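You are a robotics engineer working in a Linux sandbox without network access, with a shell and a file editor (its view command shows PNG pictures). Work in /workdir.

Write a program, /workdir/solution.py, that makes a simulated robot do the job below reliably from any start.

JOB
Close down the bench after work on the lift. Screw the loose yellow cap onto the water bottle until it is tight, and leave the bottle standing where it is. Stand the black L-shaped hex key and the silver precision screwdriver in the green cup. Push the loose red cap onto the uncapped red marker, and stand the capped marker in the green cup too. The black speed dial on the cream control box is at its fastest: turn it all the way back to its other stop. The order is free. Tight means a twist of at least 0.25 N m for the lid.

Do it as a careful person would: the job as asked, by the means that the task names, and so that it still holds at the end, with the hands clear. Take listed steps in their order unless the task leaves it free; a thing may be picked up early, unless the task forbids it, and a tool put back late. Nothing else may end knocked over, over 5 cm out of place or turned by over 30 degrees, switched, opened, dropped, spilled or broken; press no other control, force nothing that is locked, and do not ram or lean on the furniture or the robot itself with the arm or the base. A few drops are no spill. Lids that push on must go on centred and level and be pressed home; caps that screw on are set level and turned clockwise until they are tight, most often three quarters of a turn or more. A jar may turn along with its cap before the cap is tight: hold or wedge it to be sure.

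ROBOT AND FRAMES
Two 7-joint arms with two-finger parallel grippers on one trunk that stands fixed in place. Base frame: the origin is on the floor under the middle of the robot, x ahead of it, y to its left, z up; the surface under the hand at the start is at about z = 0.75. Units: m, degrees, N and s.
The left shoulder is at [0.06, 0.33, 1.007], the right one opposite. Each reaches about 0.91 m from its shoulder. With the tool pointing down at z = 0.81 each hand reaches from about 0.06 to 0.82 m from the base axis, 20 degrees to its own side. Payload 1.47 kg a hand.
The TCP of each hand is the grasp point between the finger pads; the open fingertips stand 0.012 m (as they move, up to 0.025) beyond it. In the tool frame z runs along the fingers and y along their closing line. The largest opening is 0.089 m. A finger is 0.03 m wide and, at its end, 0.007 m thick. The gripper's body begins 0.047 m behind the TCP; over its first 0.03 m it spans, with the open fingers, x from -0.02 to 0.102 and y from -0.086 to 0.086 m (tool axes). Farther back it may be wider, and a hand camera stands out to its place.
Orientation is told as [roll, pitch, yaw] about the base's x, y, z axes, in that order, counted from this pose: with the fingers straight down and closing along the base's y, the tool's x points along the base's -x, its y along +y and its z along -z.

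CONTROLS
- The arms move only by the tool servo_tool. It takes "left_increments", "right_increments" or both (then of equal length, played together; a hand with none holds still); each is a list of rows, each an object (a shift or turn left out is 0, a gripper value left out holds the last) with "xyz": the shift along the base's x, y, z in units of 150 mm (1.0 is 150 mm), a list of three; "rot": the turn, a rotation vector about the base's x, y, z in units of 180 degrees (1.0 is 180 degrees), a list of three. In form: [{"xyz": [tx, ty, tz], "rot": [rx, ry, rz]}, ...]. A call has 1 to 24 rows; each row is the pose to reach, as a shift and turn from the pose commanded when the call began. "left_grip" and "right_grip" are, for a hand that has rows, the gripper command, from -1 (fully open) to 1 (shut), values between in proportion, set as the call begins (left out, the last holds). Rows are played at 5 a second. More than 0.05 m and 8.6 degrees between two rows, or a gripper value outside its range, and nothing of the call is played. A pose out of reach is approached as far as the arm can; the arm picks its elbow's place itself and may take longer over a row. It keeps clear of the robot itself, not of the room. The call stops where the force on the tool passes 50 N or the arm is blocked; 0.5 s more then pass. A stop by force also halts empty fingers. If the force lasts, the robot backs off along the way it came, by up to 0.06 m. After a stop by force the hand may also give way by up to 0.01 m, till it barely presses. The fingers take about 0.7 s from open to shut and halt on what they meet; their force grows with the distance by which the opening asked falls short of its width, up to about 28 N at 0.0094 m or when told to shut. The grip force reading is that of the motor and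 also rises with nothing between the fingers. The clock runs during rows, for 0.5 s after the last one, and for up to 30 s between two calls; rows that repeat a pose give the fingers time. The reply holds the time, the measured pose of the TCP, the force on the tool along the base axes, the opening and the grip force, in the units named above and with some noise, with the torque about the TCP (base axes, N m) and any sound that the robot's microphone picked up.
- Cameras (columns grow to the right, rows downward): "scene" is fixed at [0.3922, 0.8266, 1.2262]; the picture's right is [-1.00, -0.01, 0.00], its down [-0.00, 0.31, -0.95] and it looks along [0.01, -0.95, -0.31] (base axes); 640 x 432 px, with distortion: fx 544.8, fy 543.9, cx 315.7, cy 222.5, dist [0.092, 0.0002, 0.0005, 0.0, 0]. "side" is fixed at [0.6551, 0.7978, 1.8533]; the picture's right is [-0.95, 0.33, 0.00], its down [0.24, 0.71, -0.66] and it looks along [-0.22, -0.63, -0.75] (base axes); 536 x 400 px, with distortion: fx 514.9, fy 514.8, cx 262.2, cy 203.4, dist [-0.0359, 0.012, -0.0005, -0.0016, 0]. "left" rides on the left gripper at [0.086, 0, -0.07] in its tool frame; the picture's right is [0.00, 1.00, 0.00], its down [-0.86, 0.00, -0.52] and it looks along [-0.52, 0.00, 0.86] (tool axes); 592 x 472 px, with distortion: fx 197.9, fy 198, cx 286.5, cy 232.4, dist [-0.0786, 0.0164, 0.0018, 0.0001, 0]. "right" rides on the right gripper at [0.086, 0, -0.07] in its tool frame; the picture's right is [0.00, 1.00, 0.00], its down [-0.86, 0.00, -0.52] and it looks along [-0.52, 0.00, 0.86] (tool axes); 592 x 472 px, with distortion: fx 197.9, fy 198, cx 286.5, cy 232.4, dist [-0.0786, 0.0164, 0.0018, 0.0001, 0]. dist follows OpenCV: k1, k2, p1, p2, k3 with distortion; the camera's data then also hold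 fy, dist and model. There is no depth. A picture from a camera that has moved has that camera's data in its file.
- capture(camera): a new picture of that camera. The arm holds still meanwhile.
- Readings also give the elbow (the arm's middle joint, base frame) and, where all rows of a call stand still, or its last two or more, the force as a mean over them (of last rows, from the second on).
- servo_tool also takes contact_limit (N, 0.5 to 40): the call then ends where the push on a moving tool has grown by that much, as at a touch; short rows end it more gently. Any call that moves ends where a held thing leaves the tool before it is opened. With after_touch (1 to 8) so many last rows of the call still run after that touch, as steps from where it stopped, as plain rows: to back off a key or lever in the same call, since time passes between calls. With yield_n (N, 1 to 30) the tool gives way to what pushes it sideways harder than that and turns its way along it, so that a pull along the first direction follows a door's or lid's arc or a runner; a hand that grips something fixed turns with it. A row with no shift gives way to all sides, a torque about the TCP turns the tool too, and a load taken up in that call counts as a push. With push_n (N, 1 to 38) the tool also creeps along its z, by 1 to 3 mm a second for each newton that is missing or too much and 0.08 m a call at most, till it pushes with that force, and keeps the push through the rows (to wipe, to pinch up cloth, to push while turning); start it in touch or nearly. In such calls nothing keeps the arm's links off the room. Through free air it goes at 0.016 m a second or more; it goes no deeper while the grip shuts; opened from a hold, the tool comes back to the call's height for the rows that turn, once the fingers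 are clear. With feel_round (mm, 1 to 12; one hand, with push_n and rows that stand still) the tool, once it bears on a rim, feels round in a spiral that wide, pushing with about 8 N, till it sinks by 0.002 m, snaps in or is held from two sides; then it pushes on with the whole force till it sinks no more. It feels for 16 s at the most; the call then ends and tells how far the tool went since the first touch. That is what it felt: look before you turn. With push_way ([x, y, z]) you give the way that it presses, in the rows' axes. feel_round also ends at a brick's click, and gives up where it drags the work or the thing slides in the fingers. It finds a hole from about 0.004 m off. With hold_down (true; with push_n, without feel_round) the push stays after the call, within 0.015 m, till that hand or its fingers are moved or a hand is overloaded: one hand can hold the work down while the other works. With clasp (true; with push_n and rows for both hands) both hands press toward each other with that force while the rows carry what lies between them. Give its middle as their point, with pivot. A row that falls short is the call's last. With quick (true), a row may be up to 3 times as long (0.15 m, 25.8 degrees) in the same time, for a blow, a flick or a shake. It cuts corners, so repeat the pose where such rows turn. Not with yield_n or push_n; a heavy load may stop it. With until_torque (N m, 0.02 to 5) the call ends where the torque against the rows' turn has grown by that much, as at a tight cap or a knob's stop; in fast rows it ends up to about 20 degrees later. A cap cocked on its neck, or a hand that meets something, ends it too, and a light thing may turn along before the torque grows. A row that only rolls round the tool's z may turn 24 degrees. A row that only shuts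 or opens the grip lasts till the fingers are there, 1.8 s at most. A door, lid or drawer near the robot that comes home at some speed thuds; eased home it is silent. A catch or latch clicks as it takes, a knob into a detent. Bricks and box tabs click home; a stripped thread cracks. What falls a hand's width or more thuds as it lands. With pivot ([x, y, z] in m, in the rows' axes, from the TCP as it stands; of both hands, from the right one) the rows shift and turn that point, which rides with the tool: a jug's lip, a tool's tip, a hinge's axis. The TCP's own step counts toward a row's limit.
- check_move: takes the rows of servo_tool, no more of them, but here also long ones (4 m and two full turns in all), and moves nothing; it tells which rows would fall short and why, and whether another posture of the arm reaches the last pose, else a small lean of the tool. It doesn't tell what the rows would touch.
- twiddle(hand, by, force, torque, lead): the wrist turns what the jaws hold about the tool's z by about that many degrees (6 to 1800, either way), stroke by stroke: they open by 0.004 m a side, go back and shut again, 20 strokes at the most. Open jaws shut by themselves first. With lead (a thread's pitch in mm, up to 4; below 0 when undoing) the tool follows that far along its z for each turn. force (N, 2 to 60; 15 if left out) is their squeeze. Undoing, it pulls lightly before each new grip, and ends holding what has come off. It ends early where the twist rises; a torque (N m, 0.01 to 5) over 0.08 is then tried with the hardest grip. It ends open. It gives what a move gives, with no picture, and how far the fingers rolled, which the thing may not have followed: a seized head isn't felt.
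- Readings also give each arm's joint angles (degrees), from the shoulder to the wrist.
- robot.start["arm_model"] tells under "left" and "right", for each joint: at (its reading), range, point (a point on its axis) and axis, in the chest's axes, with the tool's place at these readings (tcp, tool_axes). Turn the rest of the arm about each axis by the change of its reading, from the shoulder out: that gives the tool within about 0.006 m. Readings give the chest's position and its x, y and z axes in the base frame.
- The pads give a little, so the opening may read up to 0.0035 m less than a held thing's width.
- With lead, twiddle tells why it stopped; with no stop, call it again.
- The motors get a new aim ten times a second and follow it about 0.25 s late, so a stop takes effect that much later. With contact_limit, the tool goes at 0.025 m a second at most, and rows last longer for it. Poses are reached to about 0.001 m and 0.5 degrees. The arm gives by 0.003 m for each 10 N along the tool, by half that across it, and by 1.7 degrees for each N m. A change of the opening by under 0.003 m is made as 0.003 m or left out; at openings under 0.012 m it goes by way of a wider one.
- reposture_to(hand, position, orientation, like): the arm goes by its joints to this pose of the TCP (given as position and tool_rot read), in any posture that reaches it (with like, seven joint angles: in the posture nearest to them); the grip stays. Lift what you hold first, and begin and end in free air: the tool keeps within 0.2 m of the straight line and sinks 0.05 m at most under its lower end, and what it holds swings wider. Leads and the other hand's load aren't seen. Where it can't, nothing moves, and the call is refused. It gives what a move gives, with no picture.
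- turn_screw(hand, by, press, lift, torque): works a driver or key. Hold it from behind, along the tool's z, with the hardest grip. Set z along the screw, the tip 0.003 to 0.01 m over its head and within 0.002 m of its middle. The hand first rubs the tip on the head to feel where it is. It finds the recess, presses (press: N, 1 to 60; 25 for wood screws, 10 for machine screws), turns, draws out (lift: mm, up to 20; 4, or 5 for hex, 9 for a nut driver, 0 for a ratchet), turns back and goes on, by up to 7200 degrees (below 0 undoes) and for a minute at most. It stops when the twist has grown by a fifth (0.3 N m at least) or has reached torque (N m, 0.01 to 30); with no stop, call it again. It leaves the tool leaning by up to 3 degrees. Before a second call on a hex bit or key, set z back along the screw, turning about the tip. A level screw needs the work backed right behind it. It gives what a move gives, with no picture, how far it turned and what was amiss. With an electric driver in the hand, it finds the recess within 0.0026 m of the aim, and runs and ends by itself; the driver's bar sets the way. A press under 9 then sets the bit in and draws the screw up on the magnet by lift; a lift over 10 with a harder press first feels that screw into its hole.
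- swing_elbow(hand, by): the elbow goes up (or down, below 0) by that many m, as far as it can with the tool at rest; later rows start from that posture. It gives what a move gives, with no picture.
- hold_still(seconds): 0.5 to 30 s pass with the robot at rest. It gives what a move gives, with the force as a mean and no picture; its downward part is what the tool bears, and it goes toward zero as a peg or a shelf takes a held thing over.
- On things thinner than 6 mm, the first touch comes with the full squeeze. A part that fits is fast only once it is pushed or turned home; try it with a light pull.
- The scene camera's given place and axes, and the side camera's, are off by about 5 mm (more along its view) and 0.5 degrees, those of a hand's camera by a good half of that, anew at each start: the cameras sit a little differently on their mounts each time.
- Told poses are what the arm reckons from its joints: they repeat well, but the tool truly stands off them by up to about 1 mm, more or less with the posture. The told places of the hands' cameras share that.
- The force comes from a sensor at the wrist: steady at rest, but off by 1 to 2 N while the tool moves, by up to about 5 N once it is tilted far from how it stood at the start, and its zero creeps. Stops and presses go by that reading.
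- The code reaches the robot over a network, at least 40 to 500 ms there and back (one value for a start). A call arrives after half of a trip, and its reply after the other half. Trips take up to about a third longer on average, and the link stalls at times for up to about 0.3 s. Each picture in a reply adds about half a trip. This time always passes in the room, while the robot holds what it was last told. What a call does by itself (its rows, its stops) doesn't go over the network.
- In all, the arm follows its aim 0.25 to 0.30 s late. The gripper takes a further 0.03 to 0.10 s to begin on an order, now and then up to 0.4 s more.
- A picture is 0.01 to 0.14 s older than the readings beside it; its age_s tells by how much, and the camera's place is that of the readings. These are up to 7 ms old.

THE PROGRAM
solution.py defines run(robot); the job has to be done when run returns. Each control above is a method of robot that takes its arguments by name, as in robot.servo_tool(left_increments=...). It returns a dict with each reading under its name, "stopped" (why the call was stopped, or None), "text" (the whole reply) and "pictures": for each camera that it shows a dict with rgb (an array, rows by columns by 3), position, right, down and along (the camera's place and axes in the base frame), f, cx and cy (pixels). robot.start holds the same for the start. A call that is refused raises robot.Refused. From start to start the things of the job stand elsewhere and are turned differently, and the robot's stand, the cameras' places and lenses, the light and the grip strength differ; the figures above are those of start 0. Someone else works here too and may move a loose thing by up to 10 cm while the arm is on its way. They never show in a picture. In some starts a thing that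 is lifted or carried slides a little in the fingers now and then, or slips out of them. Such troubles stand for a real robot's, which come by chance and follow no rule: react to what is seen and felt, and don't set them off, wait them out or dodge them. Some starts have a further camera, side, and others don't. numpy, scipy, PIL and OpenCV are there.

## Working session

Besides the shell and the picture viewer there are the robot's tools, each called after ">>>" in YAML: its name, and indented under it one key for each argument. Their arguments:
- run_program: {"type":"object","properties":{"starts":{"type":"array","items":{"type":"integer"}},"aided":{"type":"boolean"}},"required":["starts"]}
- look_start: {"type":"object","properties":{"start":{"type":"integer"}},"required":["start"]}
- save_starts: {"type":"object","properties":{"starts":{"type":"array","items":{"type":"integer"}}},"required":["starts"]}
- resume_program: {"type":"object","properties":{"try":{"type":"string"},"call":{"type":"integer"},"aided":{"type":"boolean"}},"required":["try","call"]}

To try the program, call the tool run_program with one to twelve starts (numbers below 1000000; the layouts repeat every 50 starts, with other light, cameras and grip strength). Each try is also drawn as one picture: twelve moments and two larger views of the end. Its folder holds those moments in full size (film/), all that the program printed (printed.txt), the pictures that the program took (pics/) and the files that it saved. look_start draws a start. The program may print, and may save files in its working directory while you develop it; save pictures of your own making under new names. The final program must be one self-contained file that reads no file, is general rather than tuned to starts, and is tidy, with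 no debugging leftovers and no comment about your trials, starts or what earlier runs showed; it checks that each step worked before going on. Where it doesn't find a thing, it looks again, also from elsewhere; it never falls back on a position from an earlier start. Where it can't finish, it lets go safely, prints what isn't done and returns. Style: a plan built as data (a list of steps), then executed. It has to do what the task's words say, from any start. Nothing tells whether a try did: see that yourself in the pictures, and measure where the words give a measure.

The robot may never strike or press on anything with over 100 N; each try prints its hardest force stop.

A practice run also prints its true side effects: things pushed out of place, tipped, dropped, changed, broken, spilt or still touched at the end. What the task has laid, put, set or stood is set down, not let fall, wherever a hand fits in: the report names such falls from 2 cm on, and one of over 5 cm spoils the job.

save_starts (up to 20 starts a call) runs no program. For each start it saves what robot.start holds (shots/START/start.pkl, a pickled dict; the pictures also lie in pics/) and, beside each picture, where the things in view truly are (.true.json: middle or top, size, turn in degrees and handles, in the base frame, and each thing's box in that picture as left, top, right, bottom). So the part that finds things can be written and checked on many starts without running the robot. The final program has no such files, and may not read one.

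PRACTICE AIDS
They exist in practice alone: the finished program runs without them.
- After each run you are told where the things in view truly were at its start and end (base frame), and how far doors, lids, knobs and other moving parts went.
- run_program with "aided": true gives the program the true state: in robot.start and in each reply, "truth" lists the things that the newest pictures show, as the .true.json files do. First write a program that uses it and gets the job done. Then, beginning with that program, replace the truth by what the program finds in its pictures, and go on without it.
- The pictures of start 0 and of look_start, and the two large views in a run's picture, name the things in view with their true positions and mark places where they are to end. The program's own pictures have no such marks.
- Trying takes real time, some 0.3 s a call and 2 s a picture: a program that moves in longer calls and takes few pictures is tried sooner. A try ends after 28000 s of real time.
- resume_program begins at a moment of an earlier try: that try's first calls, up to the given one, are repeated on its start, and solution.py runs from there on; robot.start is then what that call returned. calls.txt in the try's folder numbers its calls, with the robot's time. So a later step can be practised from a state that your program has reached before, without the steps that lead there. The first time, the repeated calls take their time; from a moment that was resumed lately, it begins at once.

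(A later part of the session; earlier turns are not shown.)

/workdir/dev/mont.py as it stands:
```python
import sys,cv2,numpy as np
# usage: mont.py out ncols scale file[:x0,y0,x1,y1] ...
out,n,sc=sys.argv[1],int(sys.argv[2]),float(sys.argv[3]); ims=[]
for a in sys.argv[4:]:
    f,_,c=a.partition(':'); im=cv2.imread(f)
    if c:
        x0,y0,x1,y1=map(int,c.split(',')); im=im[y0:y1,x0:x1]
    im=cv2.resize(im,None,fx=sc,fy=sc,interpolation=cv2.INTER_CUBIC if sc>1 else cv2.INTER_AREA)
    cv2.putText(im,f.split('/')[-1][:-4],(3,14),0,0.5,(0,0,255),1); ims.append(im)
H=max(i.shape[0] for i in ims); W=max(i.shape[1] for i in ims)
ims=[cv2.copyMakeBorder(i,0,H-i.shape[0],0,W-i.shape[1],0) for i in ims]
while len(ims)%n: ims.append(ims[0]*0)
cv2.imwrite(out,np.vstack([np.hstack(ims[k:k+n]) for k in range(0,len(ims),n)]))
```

```bash
cd /workdir; cat src/d_motion.py; cat src/f_handling.py
```

```text
# ---------------------------------------------------------------- the robot's controls

def rows_of(shifts, spins):
    return [{"xyz": (shift / 0.15).tolist(), "rot": (spin / np.pi).tolist()} for shift, spin in zip(shifts, spins)]


class Rig:
    """The robot's controls and readings, in terms of poses."""

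    def __init__(self, robot):
        self.robot, self.state, self.heard = robot, dict(robot.start), ""
        self.arms = {hand: Arm(robot.start, hand) for hand in HANDS}

    def call(self, name, **arguments):
        try:
            reply = getattr(self.robot, name)(**arguments)
        except self.robot.Refused as refusal:
            raise Trouble(f"{name} was refused: {refusal}") from None
        self.state.update(reply)
        self.heard += str(reply.get("heard", ""))
        return reply

    def pose(self, hand):
        return reading_to_pose(self.state[hand + "_position"], self.state[hand + "_tool_rot"])

    def joints(self, hand):
        return np.radians(self.state[hand + "_joint angles"])

    def opening(self, hand):
        return self.state[hand + "_opening"]

    def force(self, hand):
        return np.array(self.state[hand + "_ft_force"])

    def moment(self, hand):
        return np.array(self.state[hand + "_moment"])

    def picture(self, hand):
        return self.call("capture", camera=hand)["pictures"][hand]

    def play(self, hand, path, opening=None, **options):
        """Plays the poses as rows, and tells why if it was stopped on the way."""
        if opening is not None:
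            options[hand + "_grip"] = float(np.clip(1 - 2 * opening / FULL_OPEN, -1, 1))
        base = self.pose(hand)
        for first in range(0, len(path), 24):
            poses = path[first:first + 24]
            options[hand + "_increments"] = rows_of(*difference(base, poses))
            reply = self.call("servo_tool", **options)
            stopped = reply["stopped"] or next((note for note in reply if "leant on something" in note), "")
            if stopped:
                return stopped
            base = poses[-1]
        return ""

    def gets_through(self, hand, path):
        """Whether the robot itself finds that the arm can follow the path."""
        shifts, spins = difference(self.pose(hand), path)
        for k in range(1, len(path)):
            spins[k] += 2 * np.pi * unit(spins[k]) * np.round((spins[k - 1] - spins[k]) @ unit(spins[k]) / (2 * np.pi))
        picks = np.linspace(len(path) - 1, 0, min(len(path), 24)).astype(int)[::-1]
        reply = self.call("check_move", **{hand + "_increments": rows_of(shifts[picks], spins[picks])})
        return hand + " hand would fall short" not in reply

    def reposture(self, hand, T, posture):
        """Swings the arm into the posture; False if the robot finds no way there."""
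        position, orientation = pose_to_reading(T)
        try:
            return not self.call("reposture_to", hand=hand, position=position, orientation=orientation,
                                 like=np.degrees(posture).tolist())["stopped"]
        except Trouble:
            return False

    def spheres(self, hand):
        """Spheres that fill the arm and its hand."""
        return np.concatenate([moved_spheres(self.pose(hand), gripper_spheres(self.opening(hand))),
                               self.arms[hand].link_spheres(self.joints(hand)[None])[0]])


# ---------------------------------------------------------------- keeping clear

ALOFT = 1.15            # from this height of the TCP on, an arm may swing freely over all that is on the bench


def skin(spheres, count=120):
    """Points all over the spheres; one without a radius is a point."""
    height = np.linspace(-1, 1, count)[:, None]
    ball = heading(137.508 * np.arange(count)) * np.sqrt(1 - height ** 2) + height * Z
    thick = spheres[spheres[:, 3] > 0]
    skins = thick[:, None, :3] + thick[:, None, 3:] * ball
    return np.concatenate([spheres[spheres[:, 3] == 0, :3], skins.reshape(-1, 3)])


def least_gap(first, second):
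    """The least gap between two sets of spheres, for each pair of stacked sets."""
    distance = np.linalg.norm(first[..., :, None, :3] - second[..., None, :, :3], axis=-1)
    return (distance - first[..., :, None, 3] - second[..., None, :, 3]).min((-1, -2))


class Space:
    """What one arm has to keep clear of, with its fingers at some opening and maybe a load between them."""

    def __init__(self, arm, obstacles, opening, load=None):
        self.arm, self.tree = arm, cKDTree(obstacles, balanced_tree=False)
        self.hand = gripper_spheres(opening)
        self.body = self.hand[self.hand[:, 3] > 0.01]
        self.all = self.hand if load is None else np.concatenate([self.hand, load])

    def gaps(self, spheres):
        distance = self.tree.query(spheres[..., :3], distance_upper_bound=0.12)[0]
        return np.minimum(distance - spheres[..., 3], 0.04).min(-1)

    def hand_gaps(self, poses):
        """The gap round the hand and its load; fingers and load may reach down to the bench."""
        body = moved_spheres(poses, self.body)
        over_bench = body[..., 2] - body[..., 3] - TABLE
        from_base = np.linalg.norm(body[..., :2] - self.arm.shoulder[:2], axis=-1) - body[..., 3] - 0.09
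        return np.minimum(self.gaps(moved_spheres(poses, self.all)), np.minimum(over_bench, from_base).min(-1))

    def link_gaps(self, postures):
        links = self.arm.link_spheres(postures)
        return np.minimum(self.gaps(links), (links[..., 2] - links[..., 3]).min(-1) - TABLE)

    def lowest(self, poses):
        spheres = moved_spheres(poses, self.all)
        return (spheres[..., 2] - spheres[..., 3]).min(-1)

    def merits(self, poses, need=0.004):
        """How roomy and comfortable each pose is for the arm; minus infinity where it can't be used."""
        merits, gaps = np.full(len(poses), -np.inf), self.hand_gaps(poses)
        free = np.flatnonzero(gaps > need)
        if len(free):
            postures, comfort = self.arm.solve(poses[free])
            usable = (comfort > 0) & (self.link_gaps(postures) > 0.015)
            merits[free[usable]] = (120 * np.minimum(gaps[free], 0.014) + 3 * np.minimum(comfort, 0.35))[usable]
        return merits

    def is_free(self, path, need):
        fine = [between(A, B, 0.012, 4.0) for A, B in zip(path, path[1:])]
        return self.hand_gaps(np.concatenate([path, *fine])).min() >= need

    def passage(self, posture, *paths):
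        """The arm's postures along the paths, or None if it would not get through or its links would touch."""
        postures = self.arm.follow(posture, np.concatenate(paths))
        need = min(0.01, self.link_gaps(posture[None])[0] - 0.003)
        return postures if postures is not None and self.link_gaps(postures).min() > need else None

    def joint_path(self, start, end):
        """Rows that take the arm evenly by its joints from one posture to another."""
        poses = self.arm.forward(np.linspace(start, end, 300))[0]
        shift, spin = difference(poses[:-1], poses[1:])
        length = np.cumsum(np.maximum(np.linalg.norm(shift, axis=1) / 0.04, np.linalg.norm(spin, axis=1) / 0.125))
        marks = np.linspace(0, length[-1], 2 + int(length[-1]))[1:]
        return poses[1 + np.minimum(np.searchsorted(length, marks), len(length) - 1)]

    def route(self, start, posture, goal, onward, most_drift):
        """Rows up, across and down to the goal, from where the arm can go onward; None if there are none.

        The servo lets the elbow drift round on the way; it may end that far (radians) from its top.
        """
        def raised(T, level, pull):
            rise = max(0.0, level - self.lowest(T))
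            return shifted(T, rise * Z + min(pull, rise) * unit((self.arm.shoulder - T[:3, 3]) * (1, 1, 0)))

        ends = self.hand_gaps(np.array([start, goal]))
        needs, floor = np.minimum(ends - 0.002, 0.004), min(self.lowest(start), self.lowest(goal)) - 0.01
        across = 0.02 if len(self.all) == len(self.hand) else 0.03
        for level, pull in [(0.0, 0.0), *itertools.product((0.82, 0.9, 1.0, 1.06, 1.14), (0.0, 0.1))]:
            up, over = raised(start, level, pull), raised(goal, level, pull)
            rise, fall = between(start, up), between(over, goal)
            if not (self.is_free(np.array([start, up]), needs[0]) and self.is_free(np.array([over, goal]), needs[1])):
                continue
            risen, (wanted, comfort) = self.arm.follow(posture, rise), self.arm.solve(over[None])
            if risen is None or comfort[0] < -0.1:
                continue
            short = np.linalg.norm(difference(up, over)[0]) < 0.04
            need = min(across, self.hand_gaps(np.array([up, over])).min() - 0.002) if short else across
            for middle in (between(up, over), self.joint_path(risen[-1], wanted[0])):
                if self.lowest(middle).min() < floor or not self.is_free(np.array([up, *middle]), max(need, 0.002)):
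                    continue
                path = np.array([*rise, up, *middle, over, *fall, goal])
                postures = self.passage(posture, path, onward)
                arrived = None if postures is None else postures[len(path) - 1]
                if arrived is not None and self.arm.comfort(arrived) > -0.03 and abs(arrived[2]) < most_drift:
                    return path
        return None

    def way_aloft(self, T, posture):
        """Rows from T to where the arm may swing freely, and its posture there; None if there are none."""
        need, inward = min(self.hand_gaps(T) - 0.002, 0.004), (self.arm.shoulder - T[:3, 3]) * (1, 1, 0)
        height = ALOFT + max(0.0, np.linalg.norm(self.all[len(self.hand):, :3], axis=1).max(initial=0.0) - 0.11)
        upright = Rotation.align_vectors([-Z], [T[:3, 2]])[0].as_rotvec()
        for first, pull, part in itertools.product((0.08, 0.2, 0.02), (0.0, 0.5, 1.0), (0.0, 0.5, 1.0)):
            low = shifted(T, first * Z)
            place = low[:3, 3] + pull * (inward - 0.4 * unit(inward)) + max(0.0, height - low[2, 3]) * Z
            high = pose(place, Rotation.from_rotvec(part * upright).as_matrix() @ T[:3, :3])
            path = np.array([T, *between(T, low), *between(low, high)])
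            if self.is_free(path, need) and self.is_free(between(low, high)[-2:], 0.035):
                postures = self.passage(posture, path)
                if postures is not None:
                    return path, postures[-1]
        return None

    def detour(self, start, posture, goal, onward):
        """Rows aloft, a posture to swing into there, and rows from it down to the goal; None if there are none."""
        wanted, comfort = self.arm.solve(goal[None])
        if comfort[0] > -0.03 and self.passage(wanted[0], goal[None], onward) is not None:
            down = self.way_aloft(goal, wanted[0])
            up = down and self.way_aloft(start, posture)
            if up:
                return up[0], down[1], down[0][::-1]
        return None


def best_first(merits, count):
    order = np.argsort(-merits)[:count]
    return order[np.isfinite(merits[order])]


def straddle(point, camera_side, lean, roll, opening, gap):
    """Tool poses with the fingers astride a level bar through the point, their lowest corner at the height gap.

    The bar runs toward camera_side; the fingers lean along it and roll round it.
    """
    camera_side, lean, roll = np.broadcast_arrays(camera_side, lean, roll)
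    upright = turn(Z, camera_side) @ turn(X, roll)
    T = upright @ tool((0, 0, 0), 0.0, lean)
    anchor = np.stack([-0.015 * np.clip(lean / 15, -1, 1), 0 * lean, 0 * lean + fingertip(opening)], -1)
    T = shifted(T, point - (T[..., :3, :3] @ anchor[..., None])[..., 0])
    lowest = apply(T, finger_corners(opening))[..., 2].min(-1)
    return shifted(T, upright[..., :3, 2] * ((gap - lowest) / upright[..., 2, 2])[..., None])


# ---------------------------------------------------------------- picking up and setting down

@dataclass
class Hold:
    """How a lying thing may be taken: the least, best and most of each measure."""
    along: tuple            # the place on its axis
    lean: tuple             # the fingers' lean toward its free end, degrees
    free_end: float         # 1 or -1: the way along its axis to the end that sticks out of the hand
    roll: float = 12.0


HOLDS = {
    "key": [Hold((0.077, 0.084, 0.087), (36.0, 47.0, 56.0), -1.0, roll=0.0)],
    "screwdriver": [Hold((0.095, 0.109, 0.115), (15.0, 38.0, 50.0), -1.0)],
    "marker": [Hold((0.012, 0.036, 0.052), (-15.0, 10.0, 45.0), 1.0)],
    "capped marker": [Hold((0.008, 0.015, 0.024), (20.0, 42.0, 55.0), 1.0),
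                      Hold((0.111, 0.12, 0.127), (20.0, 42.0, 55.0), -1.0)],
    "cap": [Hold((0.03, 0.037, 0.042), (15.0, 35.0, 55.0), -1.0)],
    "lid": [Hold((0.013, 0.014, 0.015), (50.0, 55.0, 58.0), -1.0, roll=0.0)],
}
UPRIGHT_HOLDS = {"lid": (0.0055, 50.0), "cap": (0.023, 25.0)}       # the fingertips' height, the most lean
PLAY = 0.016                                                        # by which the fingers open wider than a thing
WELL_INSIDE = 0.13                                                  # from the bench's edge, where a load is carried
HOLLOW = 0.2                                                        # the least hollowness of an open end
DRIVER_FRONT, DRIVER_BUTT = 0.095, 0.0172                           # beyond this place its handle is thinner than this


def centred(grip):
    """The grip after the pads have brought the thing's axis into the plane between them."""
    axis, point = grip[:3, 2], at(grip, (0, 0, max(0.0, -grip[:3, 3] @ grip[:3, 2])))
    hinge = unit(np.cross(axis, axis * (1, 0, 1)) + 1e-12)
    return shifted(turned(grip, point, hinge, np.degrees(abs(np.arcsin(axis[1])))), -point[1] * Y)


def awkwardness(T):
    """How far a tool pose is from pointing down with its fingers side by side."""
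    return T[2, 2] + 2 * abs(T[2, 1])


class Handler(Bench):
    """Takes things from the bench and sets them down on it."""

    def __init__(self, robot):
        super().__init__(robot)
        self.given_up = []

    def grasps(self, name, T, anyhow=False, count=500):
        """Tool poses that take the resting thing, and how well each agrees with its hold."""
        random = self.random
        if not SHAPES[name].has_heading(T):
            height, most = UPRIGHT_HOLDS[name]
            lean = random.uniform(-25, 52 if anyhow else most, count) * (random.random(count) < 0.6)
            if T[2, 2] < 0 and not anyhow:
                lean, height = random.uniform(50, 58, count), height - 0.003
            poses = straddle(T[:3, 3], random.uniform(-180, 180, count), lean, 0.0, WIDTHS[name], TABLE + height)
            return poses, -0.05 * abs(lean)
        holds, length = HOLDS[name], np.ptp(SHAPES[name].outline[:, 2])
        if anyhow:
            along = (min(0.012, 0.4 * length), 0.5 * length, min(max(length - 0.008, 0.6 * length), 0.11))
            lean = (-24.0, 38.0 * (name == "key"), 8.0 if name == "lid" else 52.0)
            holds = [Hold(along, lean, end, holds[0].roll) for end in (1.0, -1.0)]
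        poses, merits = [], []
        for rank, hold in enumerate(holds):
            along, lean = random.triangular(*hold.along, count), random.uniform(hold.lean[0], hold.lean[2], count)
            roll = hold.roll * random.uniform(-1, 1, count) * (random.random(count) < 0.5)
            poses.append(straddle(T[:3, 3] + along[:, None] * T[:3, 2], bearing(hold.free_end * T[:3, 2]), lean, roll,
                                  WIDTHS[name] + PLAY, TABLE + (0.0018 if name == "key" else 0.003)))
            merits.append(-25 * abs(along - hold.along[1]) - 0.02 * abs(lean - hold.lean[1]) - 0.06 * abs(roll)
                          - 0.5 * rank)
        return np.concatenate(poses), np.concatenate(merits)

    def choose_grasps(self, name, hands, suits=None, anyhow=False, failed=()):
        """Hands and grasps, the best first; suits tells how well a hand and grip serve what comes next."""
        T, choices = self.locate(name), []
        poses, merits = self.grasps(name, T, anyhow)
        for hand in hands:
            space = self.space(hand, [name, OTHER[hand]], WIDTHS[name] + PLAY)
            total = merits + space.merits(poses)
            usable = np.isfinite(total)
            descents = shifted(poses[usable], HOVER * np.arange(0.5, 2.1, 0.5)[:, None, None] * Z)
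            total[usable] += 100 * np.clip(space.hand_gaps(descents).min(0), -0.02, 0.014)
            best = best_first(total, 40)
            for k in best[np.isfinite(space.merits(shifted(poses[best], HOVER * Z)))][::3]:
                later = suits(hand, np.linalg.inv(poses[k]) @ T) if suits else 0.0
                choices.append((total[k] + later - failed.count(hand), hand, poses[k]))
        return [choice[1:] for choice in sorted(choices, key=lambda choice: -choice[0]) if np.isfinite(choice[0])]

    def ease(self, name, hand):
        """How readily the hand gets at the thing: 1 if it has a choice of grasps, less if few or if it gave up."""
        if self.carrier(name):
            return 10.0 if self.carrier(name) == hand else -10.0
        return min(len(self.choose_grasps(name, [hand])), 5) / 5 - self.given_up.count((name, hand))

    def hover_over(self, name, choices):
        """Takes a hand over the thing for one of the grasps; gives the hand and its grip, or None."""
        for hand in dict.fromkeys(hand for hand, _ in choices):
            self.make_way(OTHER[hand], self.things[name][:3, 3])
            grasps = np.array([grasp for h, grasp in choices if h == hand][:5])
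            k = self.go(hand, shifted(grasps, HOVER * Z), WIDTHS[name] + PLAY, lambda k: grasps[k][None])
            if k is not None:
                return hand, np.linalg.inv(grasps[k]) @ self.things[name]
        return None

    def close_in(self, hand, name, grip):
        """Lowers the open fingers round the thing, looking on the way; False if it is no longer there."""
        for height in (0.024, 0.0):
            last, views = self.things[name], [self.look(hand)]
            self.notice_changes(views, name)
            T = self.refit(name, views)
            if T is None or apart(name, last, T) > 0.015:
                return False
            grasp = T @ np.linalg.inv(grip)
            if self.space(hand, [name]).hand_gaps(grasp) < 0.001:
                return False
            self.line(hand, shifted(grasp, (self.rig.pose(hand) - grasp)[2, 3] * Z))
            self.line(hand, shifted(grasp, height * Z), step=0.005 if height else 0.003, contact_limit=4.0)
            if self.rig.pose(hand)[2, 3] > grasp[2, 3] + height + 0.003:
                return False
        return True

    def grip(self, hand, name):
        """Shuts the fingers on the thing between them; opens them again and gives False if it does not feel right."""
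        if name == "key":
            self.fingers(hand, 0.013)
            self.press(hand, -Z, 3.0, rows=8)
        self.fingers(hand, 0.0)
        grip, opening = centred(np.linalg.inv(self.rig.pose(hand)) @ self.things[name]), self.rig.opening(hand)
        wrong_end = name == "screwdriver" and np.linalg.inv(grip)[2, 3] > DRIVER_FRONT and opening > DRIVER_BUTT
        if wrong_end:
            self.things[name] = end_for_end(SHAPES[name], self.things[name])
        if wrong_end or abs(opening - WIDTHS[name]) > min(0.004, 0.4 * WIDTHS[name]):
            self.fingers(hand, WIDTHS[name] + PLAY)
            return False
        self.held[hand] = name, grip
        del self.things[name]
        return True

    def lift_inward(self, hand):
        """Lifts a load from near the bench's edge toward its middle; False if it is well inside, or has no way."""
        outline = apply(self.carried(hand), SHAPES[self.held[hand][0]].outline[::6])
        if inset(self.top, outline).min() > WELL_INSIDE - 0.02:
            return False
        start, space = self.rig.pose(hand), self.space(hand)
        shifts = self.random.uniform((-0.14, -0.14, HOVER), (0.14, 0.14, HOVER), (400, 3))
        low, goals = shifted(start, 0.02 * Z), shifted(start, shifts)
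        from_edge = np.minimum(inset(self.top, outline + shifts[:, None]).min(-1), WELL_INSIDE)
        merits = space.merits(goals, 0.02) + 60 * from_edge - 20 * np.linalg.norm(shifts[:, :2], axis=1)
        for goal in goals[best_first(np.where(from_edge > inset(self.top, outline).min(), merits, -np.inf), 90)[::3]]:
            path = np.array([low, low, *between(low, goal, 0.02), goal])
            if space.is_free(path, 0.01) and self.can_follow(hand, space, path):
                self.play(hand, path)
                return True
        return False

    def find_mouth(self, name, hands):
        """Looks at the ends of a fallen lid or cap and gives its pose the open end at the origin; False if unsure."""
        shape, hollows, views = SHAPES[name], {}, []
        length, lies = shape.outline[:, 2].max(), shape.has_heading(self.locate(name))
        for height, way in ((0.0, -1.0), (length, 1.0)):
            end, outward = at(self.locate(name), height * Z), way * self.things[name][:3, 2]
            wanted = -unit(outward + 0.6 * Z)
            for hand in sorted(hands, key=lambda hand: -SIDE[hand] * end[1]) if outward[2] > -0.9 else []:
                self.make_way(OTHER[hand], end)
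                view = self.watch(hand, end, (-20, 55), (0.06, 0.14), lambda sights: 12 * sights @ wanted)
                if view:
                    views.append(view)
                    if self.refit(name, views) is not None and unit(view.camera[:3, 3] - end) @ outward > 0.4:
                        hollows[way] = hollowness(view, self.things[name], height, WIDTHS[name] / 2)
                    break
        if not hollows or lies != shape.has_heading(self.locate(name)):
            return False
        if hollows.get(1.0, HOLLOW) > hollows.get(-1.0, HOLLOW):
            self.things[name] = end_for_end(shape, self.things[name])
        return True

    def take(self, name, hands, suits=None, anyhow=False, lift=HOVER):
        """Picks a thing up, first setting it right way up or in a better place if need be; gives the hand."""
        free, hands = ([hand for hand in some if hand not in self.held] for some in (HANDS, hands))
        failed, moves = [], 0
        for _ in range(10):
            upset = (name in UPRIGHT_HOLDS and not anyhow
                     and (name in self.fallen or SHAPES[name].has_heading(self.locate(name))))
            if upset and not self.find_mouth(name, free):
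                continue
            upward = self.locate(name)[2, 2]
            righting = upset and upward < (0.5 if name == "lid" else -0.5)
            choices = self.choose_grasps(name, *((free, None) if righting else (hands, suits)), anyhow, failed)
            reached = self.hover_over(name, choices)
            if reached is None and (anyhow or moves == 3):
                break
            if reached is None:
                moves += 1
                self.move_aside(name, free)
                continue
            hand, grip = reached
            taken = self.close_in(hand, name, grip) and self.grip(hand, name)
            if not (taken and lift == HOVER and self.lift_inward(hand)):
                self.shift(hand, (lift if taken else HOVER) * Z, step=0.02)
            if not taken:
                failed.append(hand)
            elif righting:
                self.set_down(hand, SHAPES[name].rests[int(upward < -0.5)])
            else:
                return hand
        self.given_up += [(name, hand) for hand in hands]
        self.look_elsewhere(name)
        raise Trouble(f"found no way to pick up the {name}")

    def move_aside(self, name, hands):
        """Brings a thing to a better place. Upright fingers hold the thin key badly, so it is slid if it can be."""
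        hand = self.take(name, hands, anyhow=True, lift=0.0015 if name == "key" else HOVER)
        if name != "key" or not self.slide(hand):
            self.set_down(hand)

    def good_places(self, hand, rests, costs=0.0):
        """The resting poses for the load that are roomy and from where it is easy to take again, the best first."""
        name, grip = self.held[hand]
        shape, opening = SHAPES[name], WIDTHS[name] + PLAY
        space = self.space(hand, [OTHER[hand]], opening)
        outlines = apply(rests, shape.outline[::6])
        room, from_edge = space.tree.query(outlines + 0.02 * Z)[0].min(-1), inset(self.top, outlines).min(-1)
        merits = (space.merits(rests @ np.linalg.inv(grip)) + 40 * np.minimum(room, 0.11)
                  + 50 * np.minimum(from_edge, 0.1) - costs)
        best = best_first(np.where(from_edge > 0.02, merits, -np.inf), 150)
        grasps, liking = self.grasps(name, rests[0], count=40)
        again = rests[best] @ np.linalg.inv(rests[0]) @ grasps[liking.argmax()]
        merits[best] += np.max([self.space(h, [name, OTHER[h]], opening, loaded=False).merits(again) for h in HANDS]
                               + [np.full(len(best), -3.0)], 0)
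        return rests[best[best_first(merits[best], 30)]]

    def leave_at(self, hand, rest):
        """Lowers the load until it rests, lets go and looks where it is."""
        name, grip = self.held[hand]
        self.line(hand, shifted(rest @ np.linalg.inv(grip), -0.004 * Z), step=0.003, contact_limit=3.0)
        self.things[name] = rest
        self.release(hand, PLAY)
        self.shift(hand, HOVER * Z, step=0.02)
        self.refit(name, [self.look(hand)])

    def slide(self, hand):
        """Takes the load just over the bench to a better place nearby; False if there is no clear way to one."""
        name, grip = self.held[hand]
        start, T, space = self.rig.pose(hand), self.carried(hand), self.space(hand)
        *shift, spin = self.random.uniform((-0.13, -0.13, 0.0, -100), (0.13, 0.13, 0.0, 100), (600, 4)).T
        rests = shifted(turned(T, start[:3, 3], Z, spin), np.transpose(shift) - 0.0015 * Z)
        for rest in self.good_places(hand, rests, 6 * np.linalg.norm(shift, axis=0) + 0.005 * abs(spin)):
            path = between(start, shifted(rest @ np.linalg.inv(grip), 0.0015 * Z), 0.012, 5.0)
            if space.is_free(path, min(0.006, space.hand_gaps(start) - 0.001)) and self.can_follow(hand, space, path):
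                self.play(hand, path)
                self.leave_at(hand, shifted(self.carried(hand), -0.0015 * Z))
                return True
        return False

    def set_down(self, hand, rest=None):
        """Lays the load on a free place in front of the robot; one end first if the hand can't get low enough."""
        name, grip = self.held[hand]
        shape, count = SHAPES[name], 600
        spins = turn(Z, np.arange(0, 360, 5.0) if shape.round else [0.0])
        rests = [T for rest in (shape.rests if rest is None else [rest]) for T in rest @ spins]
        rest = min(rests, key=lambda rest: awkwardness(rest @ np.linalg.inv(grip)))
        moves = (pose(self.random.uniform((0.42, -0.35, 0.0), (0.62, 0.35, 0.0), (count, 3)))
                 @ turn(Z, self.random.uniform(-180, 180, count)))
        rest = shifted(rest, -at(rest, shape.middle) * (1, 1, 0))
        hinge = unit(np.cross(Z, (rest @ np.linalg.inv(grip))[:3, 2]) + 1e-9)
        for tilt in (0.0, 8.0, 16.0, 25.0):
            T = turned(rest, at(rest, shape.middle), hinge, tilt)
            rests = self.good_places(hand, moves @ shifted(T, (TABLE - apply(T, shape.outline)[:, 2].min()) * Z))[:6]
            if len(rests):
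                break
        goals = rests @ np.linalg.inv(grip)
        if len(goals):
            self.make_way(OTHER[hand], goals[0, :3, 3])
        k = self.go(hand, shifted(goals, 0.04 * Z), onward=lambda k: goals[k][None])
        if k is None:
            raise Trouble(f"found no place to set down the {name}")
        self.notice_changes([self.look(hand)])
        self.leave_at(hand, rests[k])
        if tilt:
            self.things.pop(name, None)
```

```bash
cd /workdir; python3 dev/mont.py dev/m.png 3 0.8 $(for d in runs/053_start*; do ls $d/film/11_*; done); python3 -c "
import cv2;print(cv2.imread('dev/m.png').shape)"; cat runs/053_start1040/printed.txt; sed -n 275,470p runs/053_start1040/calls.txt | cut -c1-150 | grep -i -E "stop|force" | head -40
```

```text
(1280, 1536, 3)
stand the hex key in the cup: the key slipped from the fingers
stand the hex key in the cup: the key slipped from the fingers
stand the marker in the cup: the capped marker does not go down into the cup
stand the marker in the cup: the capped marker does not go down into the cup
stand the marker in the cup: the capped marker does not go down into the cup
stand the marker in the cup: the capped marker does not go down into the cup
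let go: found no place to set down the capped marker
stand the marker in the cup: the capped marker does not go down into the cup
stand the marker in the cup: the capped marker does not go down into the cup
done: screw the lid onto the bottle
done: turn the speed dial to slow
done: stand the hex key in the cup
done: make room round the cup
done: stand the screwdriver in the cup
done: push the cap onto the marker
done: stand the marker in the cup
```

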